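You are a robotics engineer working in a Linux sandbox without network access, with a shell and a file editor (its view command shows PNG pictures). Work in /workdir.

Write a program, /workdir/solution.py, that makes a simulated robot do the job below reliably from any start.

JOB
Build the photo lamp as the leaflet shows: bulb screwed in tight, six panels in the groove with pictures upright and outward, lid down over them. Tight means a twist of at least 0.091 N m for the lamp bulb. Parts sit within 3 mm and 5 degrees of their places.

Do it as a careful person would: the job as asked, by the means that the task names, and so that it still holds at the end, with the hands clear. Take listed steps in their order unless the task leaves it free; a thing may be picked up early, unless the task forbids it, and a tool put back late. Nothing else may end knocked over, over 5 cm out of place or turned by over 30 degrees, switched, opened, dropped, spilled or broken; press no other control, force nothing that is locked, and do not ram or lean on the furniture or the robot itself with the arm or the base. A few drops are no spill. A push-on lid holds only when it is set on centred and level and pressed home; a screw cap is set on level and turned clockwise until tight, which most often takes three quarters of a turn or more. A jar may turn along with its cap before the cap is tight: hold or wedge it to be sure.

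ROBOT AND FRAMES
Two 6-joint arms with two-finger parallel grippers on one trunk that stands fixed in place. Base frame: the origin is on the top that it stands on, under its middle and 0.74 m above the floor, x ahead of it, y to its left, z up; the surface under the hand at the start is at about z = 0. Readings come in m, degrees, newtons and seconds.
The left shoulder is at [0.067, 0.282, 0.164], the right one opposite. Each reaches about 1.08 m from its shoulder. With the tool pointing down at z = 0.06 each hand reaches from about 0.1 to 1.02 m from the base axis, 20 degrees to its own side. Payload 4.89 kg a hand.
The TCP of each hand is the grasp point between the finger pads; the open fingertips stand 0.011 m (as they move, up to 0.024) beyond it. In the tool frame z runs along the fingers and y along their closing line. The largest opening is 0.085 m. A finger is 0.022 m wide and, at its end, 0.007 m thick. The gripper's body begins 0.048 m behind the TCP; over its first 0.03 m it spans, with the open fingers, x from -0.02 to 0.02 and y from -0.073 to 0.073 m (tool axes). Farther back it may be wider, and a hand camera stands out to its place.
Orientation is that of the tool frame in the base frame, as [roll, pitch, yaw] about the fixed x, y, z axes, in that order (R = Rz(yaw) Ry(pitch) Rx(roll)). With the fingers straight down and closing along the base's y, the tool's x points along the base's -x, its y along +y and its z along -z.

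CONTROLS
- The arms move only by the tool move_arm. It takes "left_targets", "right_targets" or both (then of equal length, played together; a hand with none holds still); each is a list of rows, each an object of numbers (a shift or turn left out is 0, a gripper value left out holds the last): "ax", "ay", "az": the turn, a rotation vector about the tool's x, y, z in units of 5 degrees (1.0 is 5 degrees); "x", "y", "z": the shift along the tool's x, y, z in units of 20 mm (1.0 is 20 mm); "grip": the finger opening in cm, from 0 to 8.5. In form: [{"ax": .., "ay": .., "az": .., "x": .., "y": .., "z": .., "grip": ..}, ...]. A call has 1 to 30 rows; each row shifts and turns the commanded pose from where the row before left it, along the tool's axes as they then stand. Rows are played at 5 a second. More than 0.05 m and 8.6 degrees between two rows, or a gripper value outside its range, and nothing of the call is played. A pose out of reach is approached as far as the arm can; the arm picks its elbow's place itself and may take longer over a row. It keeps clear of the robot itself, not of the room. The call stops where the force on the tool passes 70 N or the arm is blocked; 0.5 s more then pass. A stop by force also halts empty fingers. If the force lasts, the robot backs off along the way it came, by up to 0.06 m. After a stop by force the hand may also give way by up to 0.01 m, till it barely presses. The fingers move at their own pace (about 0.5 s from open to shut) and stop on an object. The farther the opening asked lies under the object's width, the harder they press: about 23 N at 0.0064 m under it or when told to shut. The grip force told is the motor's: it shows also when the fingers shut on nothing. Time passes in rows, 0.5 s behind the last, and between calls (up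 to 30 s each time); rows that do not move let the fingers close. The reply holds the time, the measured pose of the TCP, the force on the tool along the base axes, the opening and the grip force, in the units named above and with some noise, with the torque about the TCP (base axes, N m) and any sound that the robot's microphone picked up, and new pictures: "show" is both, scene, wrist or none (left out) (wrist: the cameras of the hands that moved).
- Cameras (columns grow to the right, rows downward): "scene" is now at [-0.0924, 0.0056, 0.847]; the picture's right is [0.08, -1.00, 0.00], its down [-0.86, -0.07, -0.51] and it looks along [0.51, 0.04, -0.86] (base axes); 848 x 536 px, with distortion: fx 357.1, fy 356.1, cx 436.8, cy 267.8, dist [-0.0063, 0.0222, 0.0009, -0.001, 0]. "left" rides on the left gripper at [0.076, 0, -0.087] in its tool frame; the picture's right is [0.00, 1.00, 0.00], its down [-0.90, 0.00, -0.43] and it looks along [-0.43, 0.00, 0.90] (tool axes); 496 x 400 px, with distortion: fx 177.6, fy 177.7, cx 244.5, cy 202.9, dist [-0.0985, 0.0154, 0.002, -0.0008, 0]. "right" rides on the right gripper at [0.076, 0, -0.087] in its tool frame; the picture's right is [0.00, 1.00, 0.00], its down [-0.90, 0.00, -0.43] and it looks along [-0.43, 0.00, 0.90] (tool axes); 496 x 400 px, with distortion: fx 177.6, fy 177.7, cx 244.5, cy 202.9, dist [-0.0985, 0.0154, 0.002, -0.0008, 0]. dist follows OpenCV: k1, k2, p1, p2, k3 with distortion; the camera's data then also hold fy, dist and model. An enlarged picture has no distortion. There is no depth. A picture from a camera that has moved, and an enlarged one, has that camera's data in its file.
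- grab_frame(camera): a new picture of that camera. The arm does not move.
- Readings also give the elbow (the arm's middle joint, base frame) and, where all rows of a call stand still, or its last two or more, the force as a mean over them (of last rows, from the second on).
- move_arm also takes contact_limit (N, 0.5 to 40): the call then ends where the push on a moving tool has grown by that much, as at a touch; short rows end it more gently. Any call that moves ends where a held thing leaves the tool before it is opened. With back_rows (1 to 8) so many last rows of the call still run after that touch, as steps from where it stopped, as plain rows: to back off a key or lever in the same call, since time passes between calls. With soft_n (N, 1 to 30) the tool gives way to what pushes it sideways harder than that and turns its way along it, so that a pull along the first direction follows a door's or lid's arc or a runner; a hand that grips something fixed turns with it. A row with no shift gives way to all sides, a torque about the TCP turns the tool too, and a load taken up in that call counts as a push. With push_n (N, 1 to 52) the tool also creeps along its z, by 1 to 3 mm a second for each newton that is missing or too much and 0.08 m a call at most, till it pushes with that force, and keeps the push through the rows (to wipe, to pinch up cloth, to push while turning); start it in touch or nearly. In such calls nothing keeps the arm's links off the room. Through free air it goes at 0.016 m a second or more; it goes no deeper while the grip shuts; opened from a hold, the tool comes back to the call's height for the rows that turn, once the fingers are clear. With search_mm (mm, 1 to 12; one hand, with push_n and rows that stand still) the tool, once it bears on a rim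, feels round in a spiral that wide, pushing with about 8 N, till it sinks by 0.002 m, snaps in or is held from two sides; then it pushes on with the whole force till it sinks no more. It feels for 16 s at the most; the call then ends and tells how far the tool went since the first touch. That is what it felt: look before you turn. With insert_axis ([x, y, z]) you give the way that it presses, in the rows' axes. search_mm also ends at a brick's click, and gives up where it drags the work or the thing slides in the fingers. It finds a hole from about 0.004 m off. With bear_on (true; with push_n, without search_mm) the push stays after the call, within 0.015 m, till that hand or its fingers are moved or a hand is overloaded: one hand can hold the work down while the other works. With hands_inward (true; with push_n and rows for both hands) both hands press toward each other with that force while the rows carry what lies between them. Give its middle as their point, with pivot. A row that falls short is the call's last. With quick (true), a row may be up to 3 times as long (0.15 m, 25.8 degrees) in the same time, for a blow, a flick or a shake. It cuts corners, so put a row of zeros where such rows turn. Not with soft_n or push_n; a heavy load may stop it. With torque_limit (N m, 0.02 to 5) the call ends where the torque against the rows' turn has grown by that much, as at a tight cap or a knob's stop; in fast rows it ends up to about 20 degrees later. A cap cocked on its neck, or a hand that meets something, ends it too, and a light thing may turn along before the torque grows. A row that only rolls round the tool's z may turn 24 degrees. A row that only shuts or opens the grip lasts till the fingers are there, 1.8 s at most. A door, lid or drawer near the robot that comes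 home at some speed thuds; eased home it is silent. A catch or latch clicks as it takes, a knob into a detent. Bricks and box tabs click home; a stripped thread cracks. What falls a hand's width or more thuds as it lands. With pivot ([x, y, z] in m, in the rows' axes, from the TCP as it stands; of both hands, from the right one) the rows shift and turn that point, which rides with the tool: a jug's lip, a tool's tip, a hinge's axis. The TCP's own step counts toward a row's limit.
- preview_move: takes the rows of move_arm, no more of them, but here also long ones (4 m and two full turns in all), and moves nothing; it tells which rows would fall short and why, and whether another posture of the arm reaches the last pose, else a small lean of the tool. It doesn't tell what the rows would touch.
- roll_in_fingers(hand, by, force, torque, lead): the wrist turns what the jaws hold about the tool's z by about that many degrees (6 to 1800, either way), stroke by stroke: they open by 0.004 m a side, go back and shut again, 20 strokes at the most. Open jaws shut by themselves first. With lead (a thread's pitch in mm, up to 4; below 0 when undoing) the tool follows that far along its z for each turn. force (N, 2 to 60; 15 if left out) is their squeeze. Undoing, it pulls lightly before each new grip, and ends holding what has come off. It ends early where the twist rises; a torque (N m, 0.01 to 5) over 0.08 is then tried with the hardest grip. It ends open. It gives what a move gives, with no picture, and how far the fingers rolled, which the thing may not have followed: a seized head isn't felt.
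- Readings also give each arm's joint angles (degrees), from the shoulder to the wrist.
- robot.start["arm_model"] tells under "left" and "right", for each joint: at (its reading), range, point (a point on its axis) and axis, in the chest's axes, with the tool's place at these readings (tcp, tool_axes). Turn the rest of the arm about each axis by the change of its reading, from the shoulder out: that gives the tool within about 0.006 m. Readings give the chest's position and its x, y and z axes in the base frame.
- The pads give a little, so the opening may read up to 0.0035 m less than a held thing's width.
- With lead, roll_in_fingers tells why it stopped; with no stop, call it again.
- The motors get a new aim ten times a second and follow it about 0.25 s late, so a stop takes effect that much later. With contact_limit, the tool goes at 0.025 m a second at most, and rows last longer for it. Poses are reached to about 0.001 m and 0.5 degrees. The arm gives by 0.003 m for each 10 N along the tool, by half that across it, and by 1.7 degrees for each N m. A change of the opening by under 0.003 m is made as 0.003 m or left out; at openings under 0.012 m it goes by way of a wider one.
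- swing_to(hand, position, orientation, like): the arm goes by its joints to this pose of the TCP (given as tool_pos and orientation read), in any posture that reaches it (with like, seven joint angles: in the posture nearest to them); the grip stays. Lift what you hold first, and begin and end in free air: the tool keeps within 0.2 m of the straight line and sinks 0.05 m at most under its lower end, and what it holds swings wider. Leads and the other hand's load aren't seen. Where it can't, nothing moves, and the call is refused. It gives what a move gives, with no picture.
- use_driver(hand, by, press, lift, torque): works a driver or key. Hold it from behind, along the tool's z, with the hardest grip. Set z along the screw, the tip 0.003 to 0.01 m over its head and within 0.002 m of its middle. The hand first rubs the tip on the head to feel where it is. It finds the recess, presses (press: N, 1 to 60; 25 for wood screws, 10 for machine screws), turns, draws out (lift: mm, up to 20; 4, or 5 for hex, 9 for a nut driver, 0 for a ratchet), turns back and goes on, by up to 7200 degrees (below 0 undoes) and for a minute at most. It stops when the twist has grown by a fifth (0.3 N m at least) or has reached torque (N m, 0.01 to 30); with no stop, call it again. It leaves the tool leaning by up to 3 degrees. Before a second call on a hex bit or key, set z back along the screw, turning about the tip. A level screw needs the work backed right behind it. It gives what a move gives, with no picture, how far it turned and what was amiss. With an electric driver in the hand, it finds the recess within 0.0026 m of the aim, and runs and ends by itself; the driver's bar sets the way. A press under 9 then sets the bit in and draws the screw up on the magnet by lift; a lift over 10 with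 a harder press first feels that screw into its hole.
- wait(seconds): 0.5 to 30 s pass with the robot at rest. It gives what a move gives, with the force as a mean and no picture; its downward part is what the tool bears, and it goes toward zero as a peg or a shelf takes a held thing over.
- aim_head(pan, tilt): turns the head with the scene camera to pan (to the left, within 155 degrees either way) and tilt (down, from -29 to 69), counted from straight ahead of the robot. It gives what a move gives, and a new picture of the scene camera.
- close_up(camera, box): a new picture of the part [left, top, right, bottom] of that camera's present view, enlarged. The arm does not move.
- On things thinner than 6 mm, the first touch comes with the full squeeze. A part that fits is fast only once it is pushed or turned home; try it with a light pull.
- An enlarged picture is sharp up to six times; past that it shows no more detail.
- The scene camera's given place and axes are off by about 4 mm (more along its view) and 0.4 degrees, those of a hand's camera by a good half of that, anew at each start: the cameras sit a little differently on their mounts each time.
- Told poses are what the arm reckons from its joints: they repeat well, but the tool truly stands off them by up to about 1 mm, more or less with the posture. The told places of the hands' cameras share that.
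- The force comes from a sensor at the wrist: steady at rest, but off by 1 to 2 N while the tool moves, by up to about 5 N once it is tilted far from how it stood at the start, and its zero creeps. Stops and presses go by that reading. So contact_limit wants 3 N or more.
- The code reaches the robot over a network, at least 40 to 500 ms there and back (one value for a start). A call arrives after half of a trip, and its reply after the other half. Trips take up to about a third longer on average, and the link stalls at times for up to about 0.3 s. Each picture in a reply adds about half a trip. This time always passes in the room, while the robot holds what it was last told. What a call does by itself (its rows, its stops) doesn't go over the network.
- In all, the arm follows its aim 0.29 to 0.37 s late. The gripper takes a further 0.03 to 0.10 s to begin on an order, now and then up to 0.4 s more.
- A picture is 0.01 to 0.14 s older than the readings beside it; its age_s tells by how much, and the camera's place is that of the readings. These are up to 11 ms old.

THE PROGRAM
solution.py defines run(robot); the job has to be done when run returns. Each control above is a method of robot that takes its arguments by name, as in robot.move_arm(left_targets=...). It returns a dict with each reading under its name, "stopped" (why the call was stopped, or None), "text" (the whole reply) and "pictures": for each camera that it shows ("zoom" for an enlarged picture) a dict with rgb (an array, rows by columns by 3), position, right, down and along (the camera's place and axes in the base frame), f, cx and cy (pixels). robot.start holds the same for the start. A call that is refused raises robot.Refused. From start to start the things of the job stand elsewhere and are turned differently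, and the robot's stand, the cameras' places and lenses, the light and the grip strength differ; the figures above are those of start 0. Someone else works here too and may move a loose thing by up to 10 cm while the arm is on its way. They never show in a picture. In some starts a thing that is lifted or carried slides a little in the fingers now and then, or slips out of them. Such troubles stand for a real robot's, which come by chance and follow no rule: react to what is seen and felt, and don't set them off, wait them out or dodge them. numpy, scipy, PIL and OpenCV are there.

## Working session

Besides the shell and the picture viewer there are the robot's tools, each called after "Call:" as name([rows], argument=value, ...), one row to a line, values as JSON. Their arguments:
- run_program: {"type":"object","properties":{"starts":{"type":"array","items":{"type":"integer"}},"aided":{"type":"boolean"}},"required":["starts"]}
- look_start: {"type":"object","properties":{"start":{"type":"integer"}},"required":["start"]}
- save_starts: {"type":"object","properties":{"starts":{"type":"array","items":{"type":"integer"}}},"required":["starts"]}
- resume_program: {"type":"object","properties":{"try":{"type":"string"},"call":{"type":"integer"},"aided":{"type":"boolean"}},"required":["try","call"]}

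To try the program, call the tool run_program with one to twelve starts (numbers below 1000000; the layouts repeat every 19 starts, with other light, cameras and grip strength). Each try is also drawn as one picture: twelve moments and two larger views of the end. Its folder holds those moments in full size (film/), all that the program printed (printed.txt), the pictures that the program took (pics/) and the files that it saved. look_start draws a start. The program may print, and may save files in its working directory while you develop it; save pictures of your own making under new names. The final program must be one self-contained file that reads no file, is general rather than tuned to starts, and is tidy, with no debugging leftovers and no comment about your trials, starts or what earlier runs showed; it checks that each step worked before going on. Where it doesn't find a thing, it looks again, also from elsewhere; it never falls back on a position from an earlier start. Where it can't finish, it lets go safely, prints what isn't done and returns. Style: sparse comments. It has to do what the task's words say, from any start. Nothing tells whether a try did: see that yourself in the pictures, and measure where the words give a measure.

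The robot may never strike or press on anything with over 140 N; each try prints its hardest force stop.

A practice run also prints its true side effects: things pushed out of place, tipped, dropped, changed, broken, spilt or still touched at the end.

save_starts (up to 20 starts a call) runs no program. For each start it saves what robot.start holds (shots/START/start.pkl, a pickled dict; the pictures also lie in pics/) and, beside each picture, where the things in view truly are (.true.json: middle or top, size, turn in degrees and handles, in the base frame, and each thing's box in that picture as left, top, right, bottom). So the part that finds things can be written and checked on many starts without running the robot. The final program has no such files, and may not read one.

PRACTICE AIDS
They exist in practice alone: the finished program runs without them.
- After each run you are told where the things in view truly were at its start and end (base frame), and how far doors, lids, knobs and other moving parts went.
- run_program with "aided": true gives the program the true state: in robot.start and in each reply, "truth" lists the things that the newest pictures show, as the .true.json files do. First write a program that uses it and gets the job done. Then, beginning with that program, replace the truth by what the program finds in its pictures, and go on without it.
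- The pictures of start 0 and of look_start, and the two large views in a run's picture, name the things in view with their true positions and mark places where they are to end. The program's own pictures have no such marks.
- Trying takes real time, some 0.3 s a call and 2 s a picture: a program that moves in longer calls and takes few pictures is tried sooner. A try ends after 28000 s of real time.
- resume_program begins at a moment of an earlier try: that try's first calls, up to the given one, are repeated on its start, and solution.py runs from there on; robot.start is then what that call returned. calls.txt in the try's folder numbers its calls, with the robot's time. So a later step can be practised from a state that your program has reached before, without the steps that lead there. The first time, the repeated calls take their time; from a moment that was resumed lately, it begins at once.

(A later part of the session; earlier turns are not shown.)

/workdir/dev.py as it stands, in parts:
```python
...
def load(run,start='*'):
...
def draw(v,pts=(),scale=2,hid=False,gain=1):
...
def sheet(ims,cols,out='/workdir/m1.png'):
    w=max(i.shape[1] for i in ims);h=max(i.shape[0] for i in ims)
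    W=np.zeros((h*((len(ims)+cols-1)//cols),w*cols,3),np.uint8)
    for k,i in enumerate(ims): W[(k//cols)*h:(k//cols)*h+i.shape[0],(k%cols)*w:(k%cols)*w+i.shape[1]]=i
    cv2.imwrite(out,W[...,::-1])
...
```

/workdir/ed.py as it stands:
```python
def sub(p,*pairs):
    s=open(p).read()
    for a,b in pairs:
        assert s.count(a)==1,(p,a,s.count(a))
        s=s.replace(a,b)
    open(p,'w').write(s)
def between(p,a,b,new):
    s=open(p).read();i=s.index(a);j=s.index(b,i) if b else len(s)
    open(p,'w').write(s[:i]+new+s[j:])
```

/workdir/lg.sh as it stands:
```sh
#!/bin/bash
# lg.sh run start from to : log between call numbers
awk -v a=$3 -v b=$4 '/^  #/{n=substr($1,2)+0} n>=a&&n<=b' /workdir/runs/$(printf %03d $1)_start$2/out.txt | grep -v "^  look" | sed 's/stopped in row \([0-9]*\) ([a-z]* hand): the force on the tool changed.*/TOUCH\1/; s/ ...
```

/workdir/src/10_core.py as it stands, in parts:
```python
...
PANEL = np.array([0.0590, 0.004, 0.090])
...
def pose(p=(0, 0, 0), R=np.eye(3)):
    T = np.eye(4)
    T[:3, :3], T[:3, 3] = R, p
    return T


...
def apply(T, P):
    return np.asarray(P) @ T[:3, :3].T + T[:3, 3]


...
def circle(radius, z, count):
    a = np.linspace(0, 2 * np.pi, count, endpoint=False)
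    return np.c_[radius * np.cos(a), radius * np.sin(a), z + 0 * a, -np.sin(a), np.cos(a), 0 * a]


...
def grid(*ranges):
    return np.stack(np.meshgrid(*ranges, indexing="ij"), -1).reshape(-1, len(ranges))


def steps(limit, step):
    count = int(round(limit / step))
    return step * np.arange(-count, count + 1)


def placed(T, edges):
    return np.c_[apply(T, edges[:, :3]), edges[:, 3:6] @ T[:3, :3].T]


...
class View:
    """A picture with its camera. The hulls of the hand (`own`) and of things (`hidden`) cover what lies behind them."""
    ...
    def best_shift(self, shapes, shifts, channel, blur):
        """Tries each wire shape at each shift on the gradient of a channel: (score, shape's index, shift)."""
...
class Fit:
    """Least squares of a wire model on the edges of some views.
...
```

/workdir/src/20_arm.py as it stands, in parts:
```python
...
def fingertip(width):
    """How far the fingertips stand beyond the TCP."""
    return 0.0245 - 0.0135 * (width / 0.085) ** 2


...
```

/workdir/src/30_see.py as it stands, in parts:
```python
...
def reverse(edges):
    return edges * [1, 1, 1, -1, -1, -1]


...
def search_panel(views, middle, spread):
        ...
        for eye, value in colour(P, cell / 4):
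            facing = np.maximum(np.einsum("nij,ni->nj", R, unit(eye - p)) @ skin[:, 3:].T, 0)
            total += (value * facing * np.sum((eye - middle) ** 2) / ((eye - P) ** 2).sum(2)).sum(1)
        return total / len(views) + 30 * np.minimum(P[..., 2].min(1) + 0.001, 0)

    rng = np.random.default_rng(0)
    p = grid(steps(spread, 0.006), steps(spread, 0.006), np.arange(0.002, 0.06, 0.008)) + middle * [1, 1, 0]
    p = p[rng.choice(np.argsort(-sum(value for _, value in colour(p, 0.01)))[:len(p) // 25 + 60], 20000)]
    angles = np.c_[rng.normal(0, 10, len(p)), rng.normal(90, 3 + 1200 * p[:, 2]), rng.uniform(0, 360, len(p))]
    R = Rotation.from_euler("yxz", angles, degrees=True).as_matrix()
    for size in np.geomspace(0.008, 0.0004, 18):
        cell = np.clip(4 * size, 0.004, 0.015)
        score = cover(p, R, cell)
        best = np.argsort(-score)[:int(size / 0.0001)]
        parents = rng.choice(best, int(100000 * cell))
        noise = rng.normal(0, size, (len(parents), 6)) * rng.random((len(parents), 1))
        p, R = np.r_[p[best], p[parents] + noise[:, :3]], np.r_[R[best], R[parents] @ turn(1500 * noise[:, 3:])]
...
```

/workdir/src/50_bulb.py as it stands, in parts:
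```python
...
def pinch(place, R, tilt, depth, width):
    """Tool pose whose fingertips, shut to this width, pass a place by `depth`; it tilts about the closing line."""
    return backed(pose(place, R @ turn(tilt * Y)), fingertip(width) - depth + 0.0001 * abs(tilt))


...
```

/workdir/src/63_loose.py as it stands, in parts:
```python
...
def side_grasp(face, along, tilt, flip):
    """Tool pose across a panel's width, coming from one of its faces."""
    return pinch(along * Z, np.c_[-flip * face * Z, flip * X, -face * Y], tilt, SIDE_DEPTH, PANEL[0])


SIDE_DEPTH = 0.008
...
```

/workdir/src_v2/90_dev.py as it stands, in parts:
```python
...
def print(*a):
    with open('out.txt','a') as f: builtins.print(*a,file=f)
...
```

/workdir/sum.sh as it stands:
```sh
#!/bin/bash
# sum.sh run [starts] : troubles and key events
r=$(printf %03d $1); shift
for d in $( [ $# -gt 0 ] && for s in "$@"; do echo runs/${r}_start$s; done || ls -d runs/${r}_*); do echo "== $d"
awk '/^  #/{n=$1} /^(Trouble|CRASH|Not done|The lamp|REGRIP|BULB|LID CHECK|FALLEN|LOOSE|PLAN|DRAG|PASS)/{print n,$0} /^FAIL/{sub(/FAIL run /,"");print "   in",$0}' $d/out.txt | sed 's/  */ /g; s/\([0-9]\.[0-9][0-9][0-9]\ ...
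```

View /workdir/m1.png

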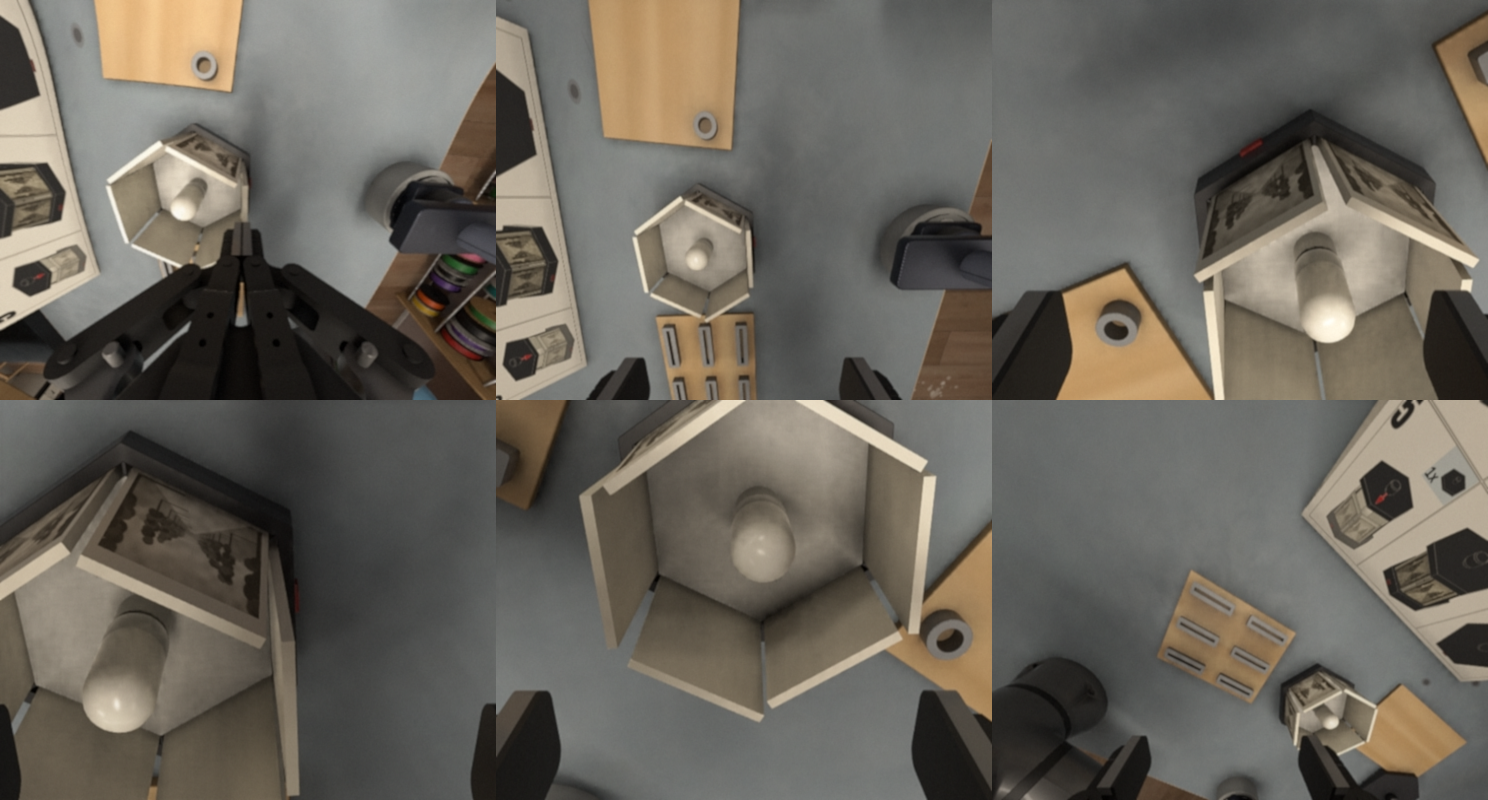

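```bash
cd /workdir && N=200 ./sum.sh 32 66 | grep -v "^in \|REGRIP\|PASS" | cut -c1-130 | head -52
```

```text
== runs/032_start66
FALLEN plan {'panel': (1, 3)}
#33 BULB right neck 0.0
#158 FALLEN ('panel', 1) [0.274 0.011 0.196]
#162 Trouble with panel 2 of 6: the panel slipped out of the fingers
#185 LOOSE 0.798 [ 0.196 -0.015 0.001] [-0.004 -0.001 1. ] [0.678 0.734 0.003] 0.714 120
#185 PLAN right 0.059 [-0. 0.011 0.005 ] [-0.171 -0.188 -0.966] True
#191 Trouble with panel 2 of 6: something is in the way of the fingers at the panel
#214 LOOSE 0.900 [ 0.196 -0.014 0.003] [ 0.019 -0.022 0.999] [-0.680 -0.733 -0.003] 0.692 124
#214 PLAN left 0.059 [0. 0.011 0.005 ] [-0.194 -0.168 -0.966] True
#219 Trouble with panel 2 of 6: something is in the way of the fingers at the panel
#240 LOOSE 0.844 [ 0.196 -0.015 0.002] [ 0.024 -0.025 0.999] [-0.679 -0.733 -0.001] 0.813 140
#280 LOOSE 0.833 [ 0.196 -0.014 0.003] [-0.013 0.002 0.999] [-0.678 -0.734 -0.007] 0.649 113
#320 LOOSE 0.811 [ 0.196 -0.014 0.003 ] [ 0.002 -0.009 1. ] [0.678 0.734 0.005] 0.654 112
#320 PLAN right 0.059 [0. 0.011 0.001] [-0.341 -0.359 -0.868] True
#332 Trouble with panel 4 of 6: the fingers missed the panel
#354 LOOSE 0.895 [ 0.196 -0.015 0.003] [ 0.026 -0.032 0.999] [0.680 0.732 0.005] 0.752 134
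#354 PLAN left 0.059 [0. 0.011 0.001] [-0.363 -0.338 -0.868] True
#365 Trouble with panel 4 of 6: the fingers missed the panel
#386 LOOSE 0.836 [ 0.196 -0.015 0.002] [ 0.025 -0.027 0.999] [-0.680 -0.733 -0.002] 0.794 135
#397 FALLEN ('panel', 3) [0.310 0.152 0.196 ]
#401 Trouble with panel 4 of 6: the panel slipped out of the fingers
#424 LOOSE 0.927 [ 0.196 -0.014 0.003 ] [ 0.001 -0.034 0.999] [0.684 0.728 0.024] 0.717 132
#452 LOOSE 0.198 [0.522 0.023 0.087] [-0.630 0.444 0.636] [0.764 0.210 0.609] 0.586 17
#548 LOOSE 0.838 [ 0.196 -0.015 0.003 ] [ 0.027 -0.025 0.999] [-0.680 -0.732 -0.000] 0.776 132
#626 PLAN left 0.059 [0. 0.011 0.001] [-0.363 -0.344 -0.865] True
#637 Trouble with panel 5 of 6: the fingers missed the panel
#659 LOOSE 0.817 [ 0.196 -0.014 0.002] [ 0.021 -0.02 0.999] [0.674 0.738 0.000] 0.766 131
#686 LOOSE 0.0 [0.513 0.012 0.040] [0.366 0.26 0.893] [-0.786 -0.427 0.446] 0.0 0
#744 DRAG left [-0.045 0. 0. ] 0 300
#770 LOOSE 0.756 [ 0.151 -0.014 0.002] [-0.011 0.003 0.999] [0.669 0.742 0.004] 0.75 144
#848 PLAN right 0.059 [-0. 0.01 0.058] [ 0.011 -0.003 -0.999] True
#978 Trouble with panel 6 of 6: no panel can be brought to the groove
#1059 Trouble with panel 6 of 6: no panel can be brought to the groove
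#1139 Trouble with panel 6 of 6: no panel can be brought to the groove
#1220 Trouble with panel 6 of 6: no panel can be brought to the groove
#1300 Trouble with panel 6 of 6: no panel can be brought to the groove
#1380 Trouble with panel 6 of 6: no panel can be brought to the groove
#1461 Trouble with panel 6 of 6: no panel can be brought to the groove
#1542 Trouble with panel 6 of 6: no panel can be brought to the groove
#1624 Trouble with panel 6 of 6: no panel can be brought to the groove
#1704 Trouble with panel 6 of 6: no panel can be brought to the groove
#1784 Trouble with panel 6 of 6: no panel can be brought to the groove
#1865 Trouble with panel 6 of 6: no panel can be brought to the groove
#1865 Not done: panel 6 of 6, and all that follows it in the leaflet.
```

```bash
cd /workdir && ./lg.sh 32 66 186 191 170; ./lg.sh 32 66 215 219 170; ./lg.sh 32 66 322 332 170;  ./lg.sh 32 66 356 365 170; ./lg.sh 32 61 311 323 170;  awk '/^  #/{n=substr($1,2)+0} ((n>=178&&n<=192)||(n>=328&&n<=333)||(n>=400&&n<=414))&&/look/{print n,$0}' runs/032_start66/out.txt | tr '\n' ';'
```

```text
 #188 go l [0.4973,0.2915,0.4416] err [-3.2 1.6 2.] [0.1 -0.2 0.4] F [-0.4,0.5,-0.5] T 0.0 w 0.0853 0.0 
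 #189 go r [0.2348,0.0242,0.098] err [-0.1 -0.9 -2.8] [-0.3 -0.2 0.3] F [-0.5,1.4,-0.4] T 0.04 w 0.0724 0.0 
 #190 go r [0.2358,0.0251,0.0712] err [0.9 -0.9 -2.3] [-0.1 -0.3 0.] F [-0.5,1.5,-0.1] T 0.05 w 0.0724 0.0 
 #191 go r [0.2285,0.018,0.032] err [0. 0. 0.] [0. 0. 0.] F [-1.2,3.1,1.3] T 0.06 w 0.0724 0.1 TOUCH12
Trouble with panel 2 of 6: something is in the way of the fingers at the panel
FAIL run fit_a_panel fetch_loose pick_loose
 #217 go l [0.2358,0.0242,0.1029] err [-0.3 0.4 0.6] [-0.1 0.2 0.1] F [0.3,-0.4,-0.2] T 0.01 w 0.0724 0.0 
 #218 go l [0.2353,0.0234,0.0718] err [-1.1 -0.1 0.] [-0.3 0.1 0.2] F [0.3,-0.4,0.0] T -0.01 w 0.0724 0.0 
 #219 go l [0.2281,0.017,0.0337] err [0. 0. 0.] [0. 0. 0.] F [-1.1,0.8,1.5] T -0.01 w 0.0724 0.1 TOUCH12
Trouble with panel 2 of 6: something is in the way of the fingers at the panel
FAIL run fit_a_panel fetch_loose pick_loose
 #323 go l [0.4979,0.2915,0.4384] err [-2.7 2. -0.7] [0.1 0.1 0.6] F [-0.3,0.3,-0.7] T -0.01 w 0.0853 0.0 
 #324 go r [0.2479,0.0388,0.0961] err [0.3 0.2 -0.] [0.1 -0.3 0.1] F [-1.6,1.5,-0.7] T 0.15 w 0.0724 0.0 
 #325 go r [0.2474,0.0387,0.0657] err [0.1 0.3 -0.5] [0.2 0.1 0.2] F [-1.0,1.8,-0.8] T 0.14 w 0.0724 0.0 
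 #326 go r [0.2323,0.0224,0.0274] err [0.2 0.3 -0.1] [0.1 -0. 0.3] F [-1.4,2.2,-0.7] T 0.17 w 0.0724 0.1 
 #327 go r [0.2312,0.0218,0.0245] err [0. 0. 0.] [0. 0. 0.] F [-0.6,2.2,-1.6] T 0.16 w 0.0724 0.0 TOUCH5
 #328 go r [0.2325,0.0225,0.0279] err [0.3 -0.4 0.8] [0. 0. -0.1] F [-1.4,1.7,-1.1] T 0.14 w 0.0724 0.1 
 #329 grip r [0.2326,0.0225,0.0278] err [0.4 -0.4 0.7] [0. 0. -0.6] F [-1.0,1.8,-1.0] T 0.13 w 0.0632 0.0 
 #330 go r [0.2312,0.022,0.0244] err [0.4 -0.2 0.6] [0. 0. -0.7] F [-1.1,1.7,-0.9] T 0.13 w 0.0632 0.0 
loose grasp [-0.4887 0.4546 -12.2005] [-1.1,1.7,-0.9]
 #331 grip r [0.2311,0.0222,0.0248] err [0.3 0. 1.] [0.1 0.1 -0.2] F [-2.2,2.3,0.5] T 0.15 w 0.0475 0.4 
 #332 grip r [0.2307,0.0216,0.0245] err [-0.1 -0.6 0.7] [0.1 0.1 -0.1] F [-1.4,2.5,-1.3] T 0.15 w 0.0732 0.0 
Trouble with panel 4 of 6: the fingers missed the panel
FAIL run fit_a_panel fetch_loose pick_loose close_on
 #357 go l [0.2481,0.036,0.097] err [-0.8 -0.3 0.8] [-0. 0.2 0.] F [0.0,-1.1,0.0] T -0.03 w 0.0724 0.2 
 #358 go l [0.2488,0.0368,0.0659] err [-1. 0.3 0.4] [-0. 0.3 0.] F [0.0,-1.1,-0.5] T -0.04 w 0.0724 0.1 
 #359 go l [0.2324,0.0214,0.0281] err [-1.2 0.7 1.3] [-0.2 -0.1 0.1] F [-0.3,0.1,0.1] T 0.0 w 0.0721 0.0 
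 #360 go l [0.2322,0.0212,0.0267] err [0. 0. 0.] [0. 0. 0.] F [-0.3,-0.4,-0.7] T -0.04 w 0.0721 0.0 TOUCH3
 #361 go l [0.2331,0.0219,0.0297] err [-0.2 -0.3 0.4] [-0. 0. -0.1] F [-0.8,-0.9,-1.1] T -0.1 w 0.0721 0.0 
 #362 grip l [0.2332,0.0219,0.0297] err [-0.1 -0.3 0.4] [-0. 0. -0.1] F [0.2,-1.4,-0.9] T -0.08 w 0.0632 0.1 
 #363 go l [0.2323,0.0209,0.0269] err [0. -0.6 0.6] [-0. 0. -0.2] F [0.1,-0.9,-0.4] T -0.04 w 0.0632 0.0 
loose grasp [0.0792 0.1503 -14.6103] [0.1,-0.9,-0.4]
 #364 grip l [0.2323,0.021,0.0269] err [0. -0.5 0.6] [-0. 0. -0.2] F [-0.1,-1.1,-0.5] T -0.05 w 0.0473 0.1 
 #365 grip l [0.2322,0.0212,0.0268] err [-0.1 -0.3 0.5] [-0. 0. -0.2] F [-0.4,-0.4,-0.9] T -0.06 w 0.0729 0.0 
Trouble with panel 4 of 6: the fingers missed the panel
FAIL run fit_a_panel fetch_loose pick_loose close_on
 #311 go l [0.2021,-0.0312,0.1893] err [-0.2 0.3 0.] [-0. 0.3 -0.1] F [0.3,0.2,-0.7] T 0.0 w 0.0848 0.1 
LOOSE 0.8843 [0.1919 0.0055 0.0028] [0.0364 -0.0138 0.9992] [-0.3227 -0.9465 -0.0013] 0.6931 122
reading 0.75 1.2 0.92
reading 0.7 2.0 0.9
reading 0.51 2.0 0.93
PLAN right 0.059 [0. 0.0111 0.005] [-0.1186 -0.2316 -0.9655] True
 #314 go l [0.5012,0.2899,0.4377] err [1.9 -0.8 -2.2] [-0.4 0.1 -0.3] F [0.1,0.2,-0.8] T 0.01 w 0.0848 0.1 
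 #315 go r [0.2094,0.0588,0.1029] err [-1.5 1.4 1.] [0.2 0.1 -0.3] F [0.5,-0.2,0.3] T -0.04 w 0.0724 0.0 
 #316 go r [0.2105,0.0574,0.0726] err [-1.9 1.3 1.7] [0.3 0.2 -0.1] F [0.7,0.6,0.0] T -0.05 w 0.0724 0.0 
 #317 go r [0.2048,0.0462,0.028] err [-2.7 0.5 1.2] [0.5 0.4 0.] F [0.7,0.1,0.5] T -0.06 w 0.0724 0.1 
 #318 go r [0.2045,0.0448,0.019] err [0. 0. 0.] [0. 0. 0.] F [0.2,0.6,1.5] T -0.04 w 0.0724 0.1 TOUCH9
 #319 go r [0.2049,0.0457,0.0218] err [0.1 0.2 -0.1] [0.1 0.2 -0.1] F [0.6,0.6,-0.1] T -0.05 w 0.0724 0.1 
 #320 grip r [0.205,0.0457,0.0218] err [0.2 0.2 -0.1] [0.1 0.2 -0.6] F [0.7,0.5,-0.3] T -0.06 w 0.0633 0.0 
 #321 go r [0.2049,0.0456,0.0213] err [0. 0. 0.] [0. 0. 0.] F [0.4,0.8,0.8] T -0.04 w 0.0633 0.2 TOUCH3
loose grasp [-0.3099 -0.0664 -7.678] [0.4,0.8,0.8]
 #322 grip r [0.2055,0.0464,0.0245] err [0.6 0.8 3.2] [0.2 0.2 0.] F [3.2,0.3,10.3] T -0.08 w 0.0484 10.0 
 #323 grip r [0.206,0.0459,0.0253] err [1.1 0.3 4.] [0.3 0.4 -0.1] F [0.4,0.7,0.0] T -0.05 w 0.0732 0.0 
Trouble with panel 4 of 6: the fingers missed the panel
FAIL run fit_a_panel fetch_loose pick_loose close_on
178   look 32 left;181   look 33 left;185   look 34 left;191   look 35 left;191   look 36 right;332   look 69 left;332   look 70 right;401   look 87 left;401   look 88 right;407   look 89 left;411   look 90 left;414   look 91 left;
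```

```bash
cd /workdir && cat > t26.py <<'E'
from dev import *
V=load(32,66)
ims=[draw(V[i],[],1) for i in (32,33,36,70,89,91)]
sheet([cv2.resize(im,(496,400)) for im in ims],3)
E
python t26.py; ls runs/032_start66/film/ | head -20
```

```text
00_0s.png
01_71s.png
02_169s.png
03_346s.png
04_679s.png
05_935s.png
06_1422s.png
07_1947s.png
08_2520s.png
09_2952s.png
10_3448s.png
11_3835s.png
```

View /workdir/m1.png

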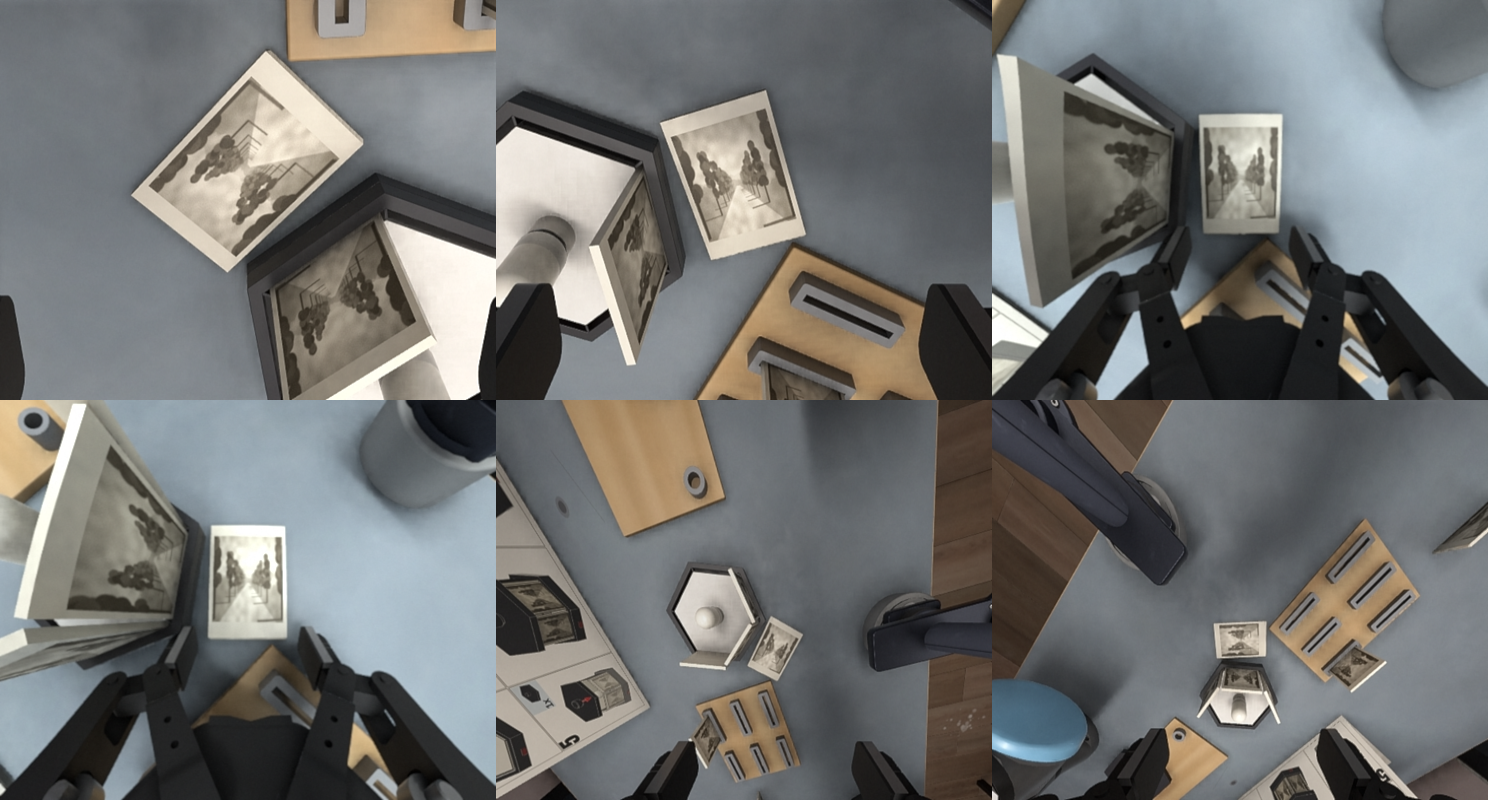

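View /workdir/runs/032_start66/film/11_3835s.png

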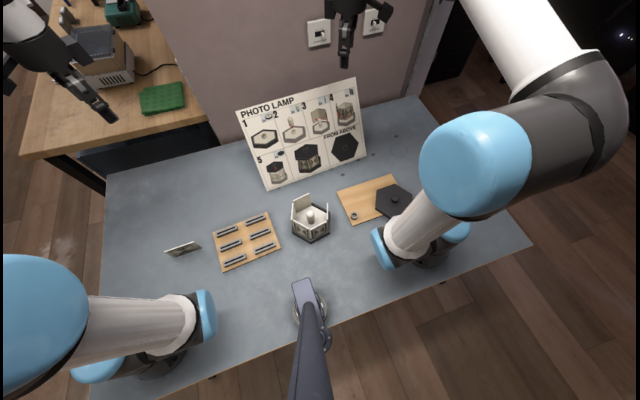

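```bash
cd /workdir && for f in runs/02[4-9]*/out.txt runs/03*/out.txt; do awk -v f=$f '/^  #/{n=$1;last=$0} /^FALLEN \(/{fl=substr(n,2)+0} /slipped out/{if(substr(n,2)-fl>8){t=$0;getline;sub(/FAIL run /,"");sub(/ follow.*/,"");split(last,a,/[][]/);print f,n,substr(t,14,14),$0,a[2]}}' $f; done | sed 's/runs\///; s/\/out.txt//' | cut -c1-150
```

```text
024_start6 #225 panel 5 of 6:  fit_a_panel pick_panel move play 0.3225, 0.2547, 0.1952
029_start38 #279 panel 4 of 6:  fit_a_panel pass_panel meet go travel play 0.299, -0.0494, 0.1797
029_start38 #359 panel 5 of 6:  fit_a_panel pick_panel play 0.1979, 0.274, 0.1822
029_start48 #410 panel 6 of 6:  fit_a_panel pick_panel play 0.2931, 0.062, 0.1695
030_start44 #173 panel 1 of 6:  fit_a_panel show_held_panel meet go travel play 0.2484, 0.2154, 0.202
030_start53 #136 panel 1 of 6:  fit_a_panel pick_panel play 0.2312, 0.1671, 0.1949
030_start53 #523 the lid: the l fit_the_lid seat_lid go travel play 0.2754, -0.0987, 0.1747
030_start55 #378 panel 5 of 6:  fit_a_panel pick_panel move play 0.2691, 0.2219, 0.1954
031_start44 #280 panel 5 of 6:  fit_a_panel pick_panel play 0.3509, 0.254, 0.1905
031_start53 #318 panel 6 of 6:  fit_a_panel pick_panel play 0.3553, 0.0864, 0.1952
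031_start55 #346 panel 5 of 6:  fit_a_panel pick_panel play 0.2992, 0.123, 0.1655
032_start64 #338 panel 5 of 6:  fit_a_panel seat_panel go travel play 0.3167, 0.0608, 0.2039
```

```bash
cd /workdir && python - <<'E'
from ed import *
sub('src/30_see.py',("angles = np.c_[rng.normal(0, 10, len(p)), ","angles = np.c_[rng.normal(rng.choice([0, 0, 90], len(p)), 10), "))
sub('src/63_loose.py',
('''    """Tool pose across a panel's width, coming from one of its faces."""
    return pinch(along * Z, np.c_[-flip * face * Z, flip * X, -face * Y], tilt, SIDE_DEPTH, PANEL[0])
''','''    """Tool pose across a panel's width, coming from one of its faces, with the fingers' deepest part at `along`."""
    R = np.c_[-flip * face * Z, flip * X, -face * Y]
    return pinch(along * Z + 0.008 * np.sign(tilt) * R[:, 0], R, tilt, SIDE_DEPTH, PANEL[0])
'''))
E
cat > t27.py <<'E'
from dev import *
for tilt in (15,-15,30):
  for face,flip in ((1,1),(1,-1),(-1,1)):
    G=side_grasp(face,.045,tilt,flip);P=apply(G,[[x,0,fingertip(.059)] for x in(-.011,.011)]);print(tilt,face,flip,(P[(P[:,1]*face).argmin()]*1000).round(1))
V=load(32,62)
idx=[i for i,v in enumerate(V) if v.state['turned'] is None and i>30]
print(idx[:12])
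sheet([cv2.resize(draw(V[i],[],1),(744,600)) for i in idx[:4]],2)
E
python t27.py
```

```text
15 1 1 [ 0.  -9.1 45.9]
15 1 -1 [ 0.  -9.1 44.1]
15 -1 1 [ 0.   9.1 44.1]
-15 1 1 [ 0.  -9.1 44.1]
-15 1 -1 [ 0.  -9.1 45.9]
-15 -1 1 [ 0.   9.1 45.9]
30 1 1 [ 0.  -9.8 44. ]
30 1 -1 [ 0.  -9.8 46. ]
30 -1 1 [ 0.   9.8 46. ]
[35, 36, 37, 38, 39, 40, 41, 42, 43, 44, 45, 46]
```

View /workdir/m1.png

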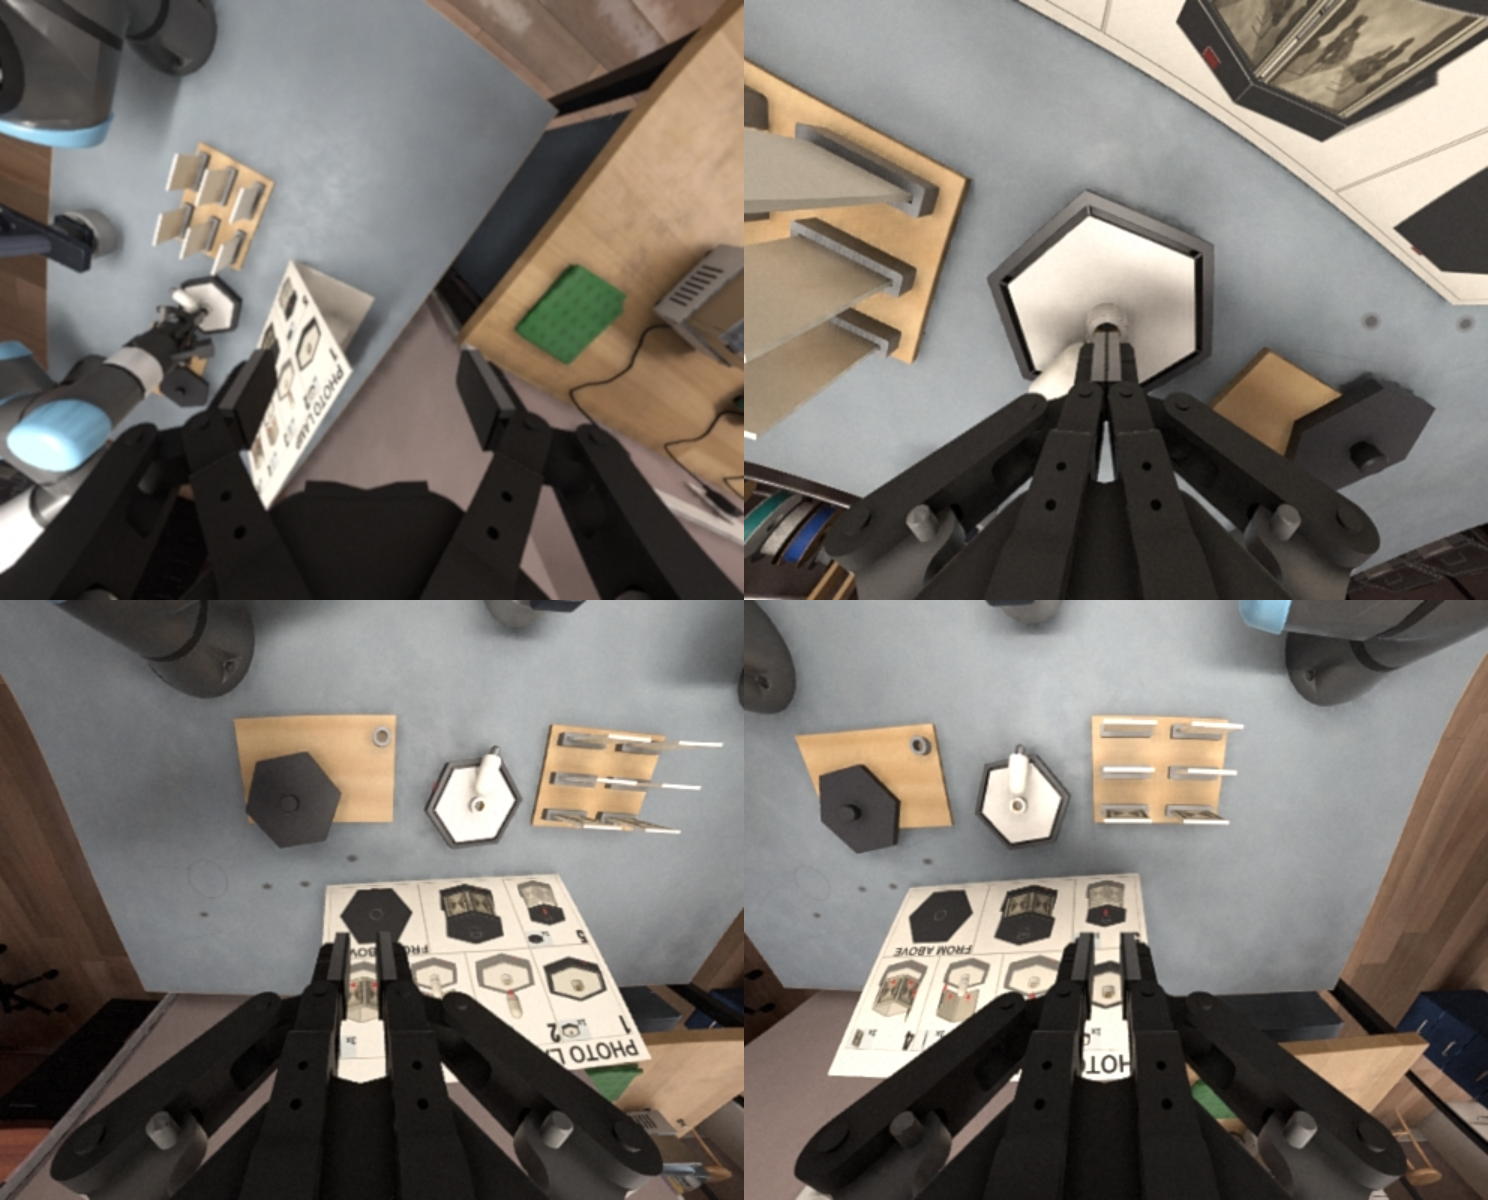

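```bash
cd /workdir && cat > t28.py <<'E'
from dev import *
data=pickle.load(open('bulbviews.pkl','rb'))
def mk(x):
    v=View.__new__(View);v.own=[];v.__dict__.update(x);v.rgb=v.rgb.astype(np.float32);return v
d,vs,T=[x for x in data if '032_start62' in x[0]][0];vs=[mk(x) for x in vs[1:]]
for v in vs: v.hidden=[]
c=np.array([0.197,-0.165,0])
def model(x,v): return placed(pose(c+[x[0],x[1],0]),np.vstack([circle(0.012+x[2],0.021+x[4],24),circle(0.0075+x[3],0.021+x[4],16)])),0
s,k,sh=vs[0].best_shift([placed(pose(c),reverse(circle(.012,.021,24)))],grid(steps(.02,.001),steps(.02,.001),[0.]),woodiness,1.5);c=c+sh
f=Fit(vs,model,[.003,.003,.002,.002,.004],(12,6,3,2));print(s,c,f.x,f.share)
RING=np.vstack([reverse(circle(0.012,0.021,24)),circle(0.0074,0.021,16)])
out=[]
for d,vs,T in data:
    if T[2,2]>.7: continue
    v=mk(vs[1]);m=apply(T,.033*Z)*[1,1,0]
    s,_,sh=v.best_shift([placed(pose(m),RING)],grid(steps(.05,.001),steps(.05,.001),[0.]),woodiness,1.5)
    out.append((int(d.split('start')[1])%19,round(s,2),tuple((sh[:2]*1000).round().astype(int))))
for k in range(19): print(k,[o[1:] for o in out if o[0]==k][:5])
E
python t28.py
```

```text
0.6338391725265692 [ 0.196 -0.176  0.   ] [-0.0009 -0.0004  0.0008  0.0003  0.0003] 0.6833333333333333
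0 []
1 []
2 [(0.68, (18, 48)), (0.69, (18, 48)), (0.7, (19, 49)), (0.7, (19, 48)), (0.71, (19, 49))]
3 [(0.26, (19, -12)), (0.28, (18, -12)), (0.26, (18, -11)), (0.27, (17, -11))]
4 [(0.61, (-47, 45)), (0.61, (-45, 44)), (0.14, (0, -30)), (0.64, (-46, 46))]
5 [(0.59, (-27, -3)), (0.67, (-28, -2)), (0.67, (-36, -3)), (0.67, (-27, -2)), (0.67, (-35, -2))]
6 [(0.26, (-19, 8)), (0.26, (-19, 9)), (0.21, (-10, 5)), (0.26, (-18, 9)), (0.26, (-20, 7))]
7 [(0.2, (-4, -12)), (0.21, (-5, -12)), (0.2, (-6, -12))]
8 [(0.59, (-44, 0)), (0.65, (-44, -1)), (0.64, (-39, 4)), (0.64, (-45, 0)), (0.62, (-44, 2))]
9 [(0.23, (-20, -1)), (0.23, (-19, 0)), (0.22, (-20, 0)), (0.23, (-21, 0)), (0.23, (-20, 0))]
10 [(0.24, (-12, -19)), (0.23, (-12, -16))]
11 [(0.21, (-11, 5)), (0.2, (-10, 5))]
12 [(0.25, (-18, -10)), (0.24, (-17, -11)), (0.26, (-18, -10)), (0.25, (-17, -10))]
13 [(0.26, (21, 6)), (0.25, (21, 6))]
14 [(0.2, (-9, -10)), (0.21, (-8, -11)), (0.2, (-8, -11)), (0.21, (-9, -11))]
15 [(0.23, (-18, 9)), (0.24, (-18, 8)), (0.24, (-18, 9))]
16 [(0.25, (21, 1))]
17 [(0.21, (20, 0)), (0.2, (20, 1)), (0.22, (20, 2)), (0.66, (-24, 46))]
18 [(0.25, (0, -20)), (0.25, (0, -19))]
```

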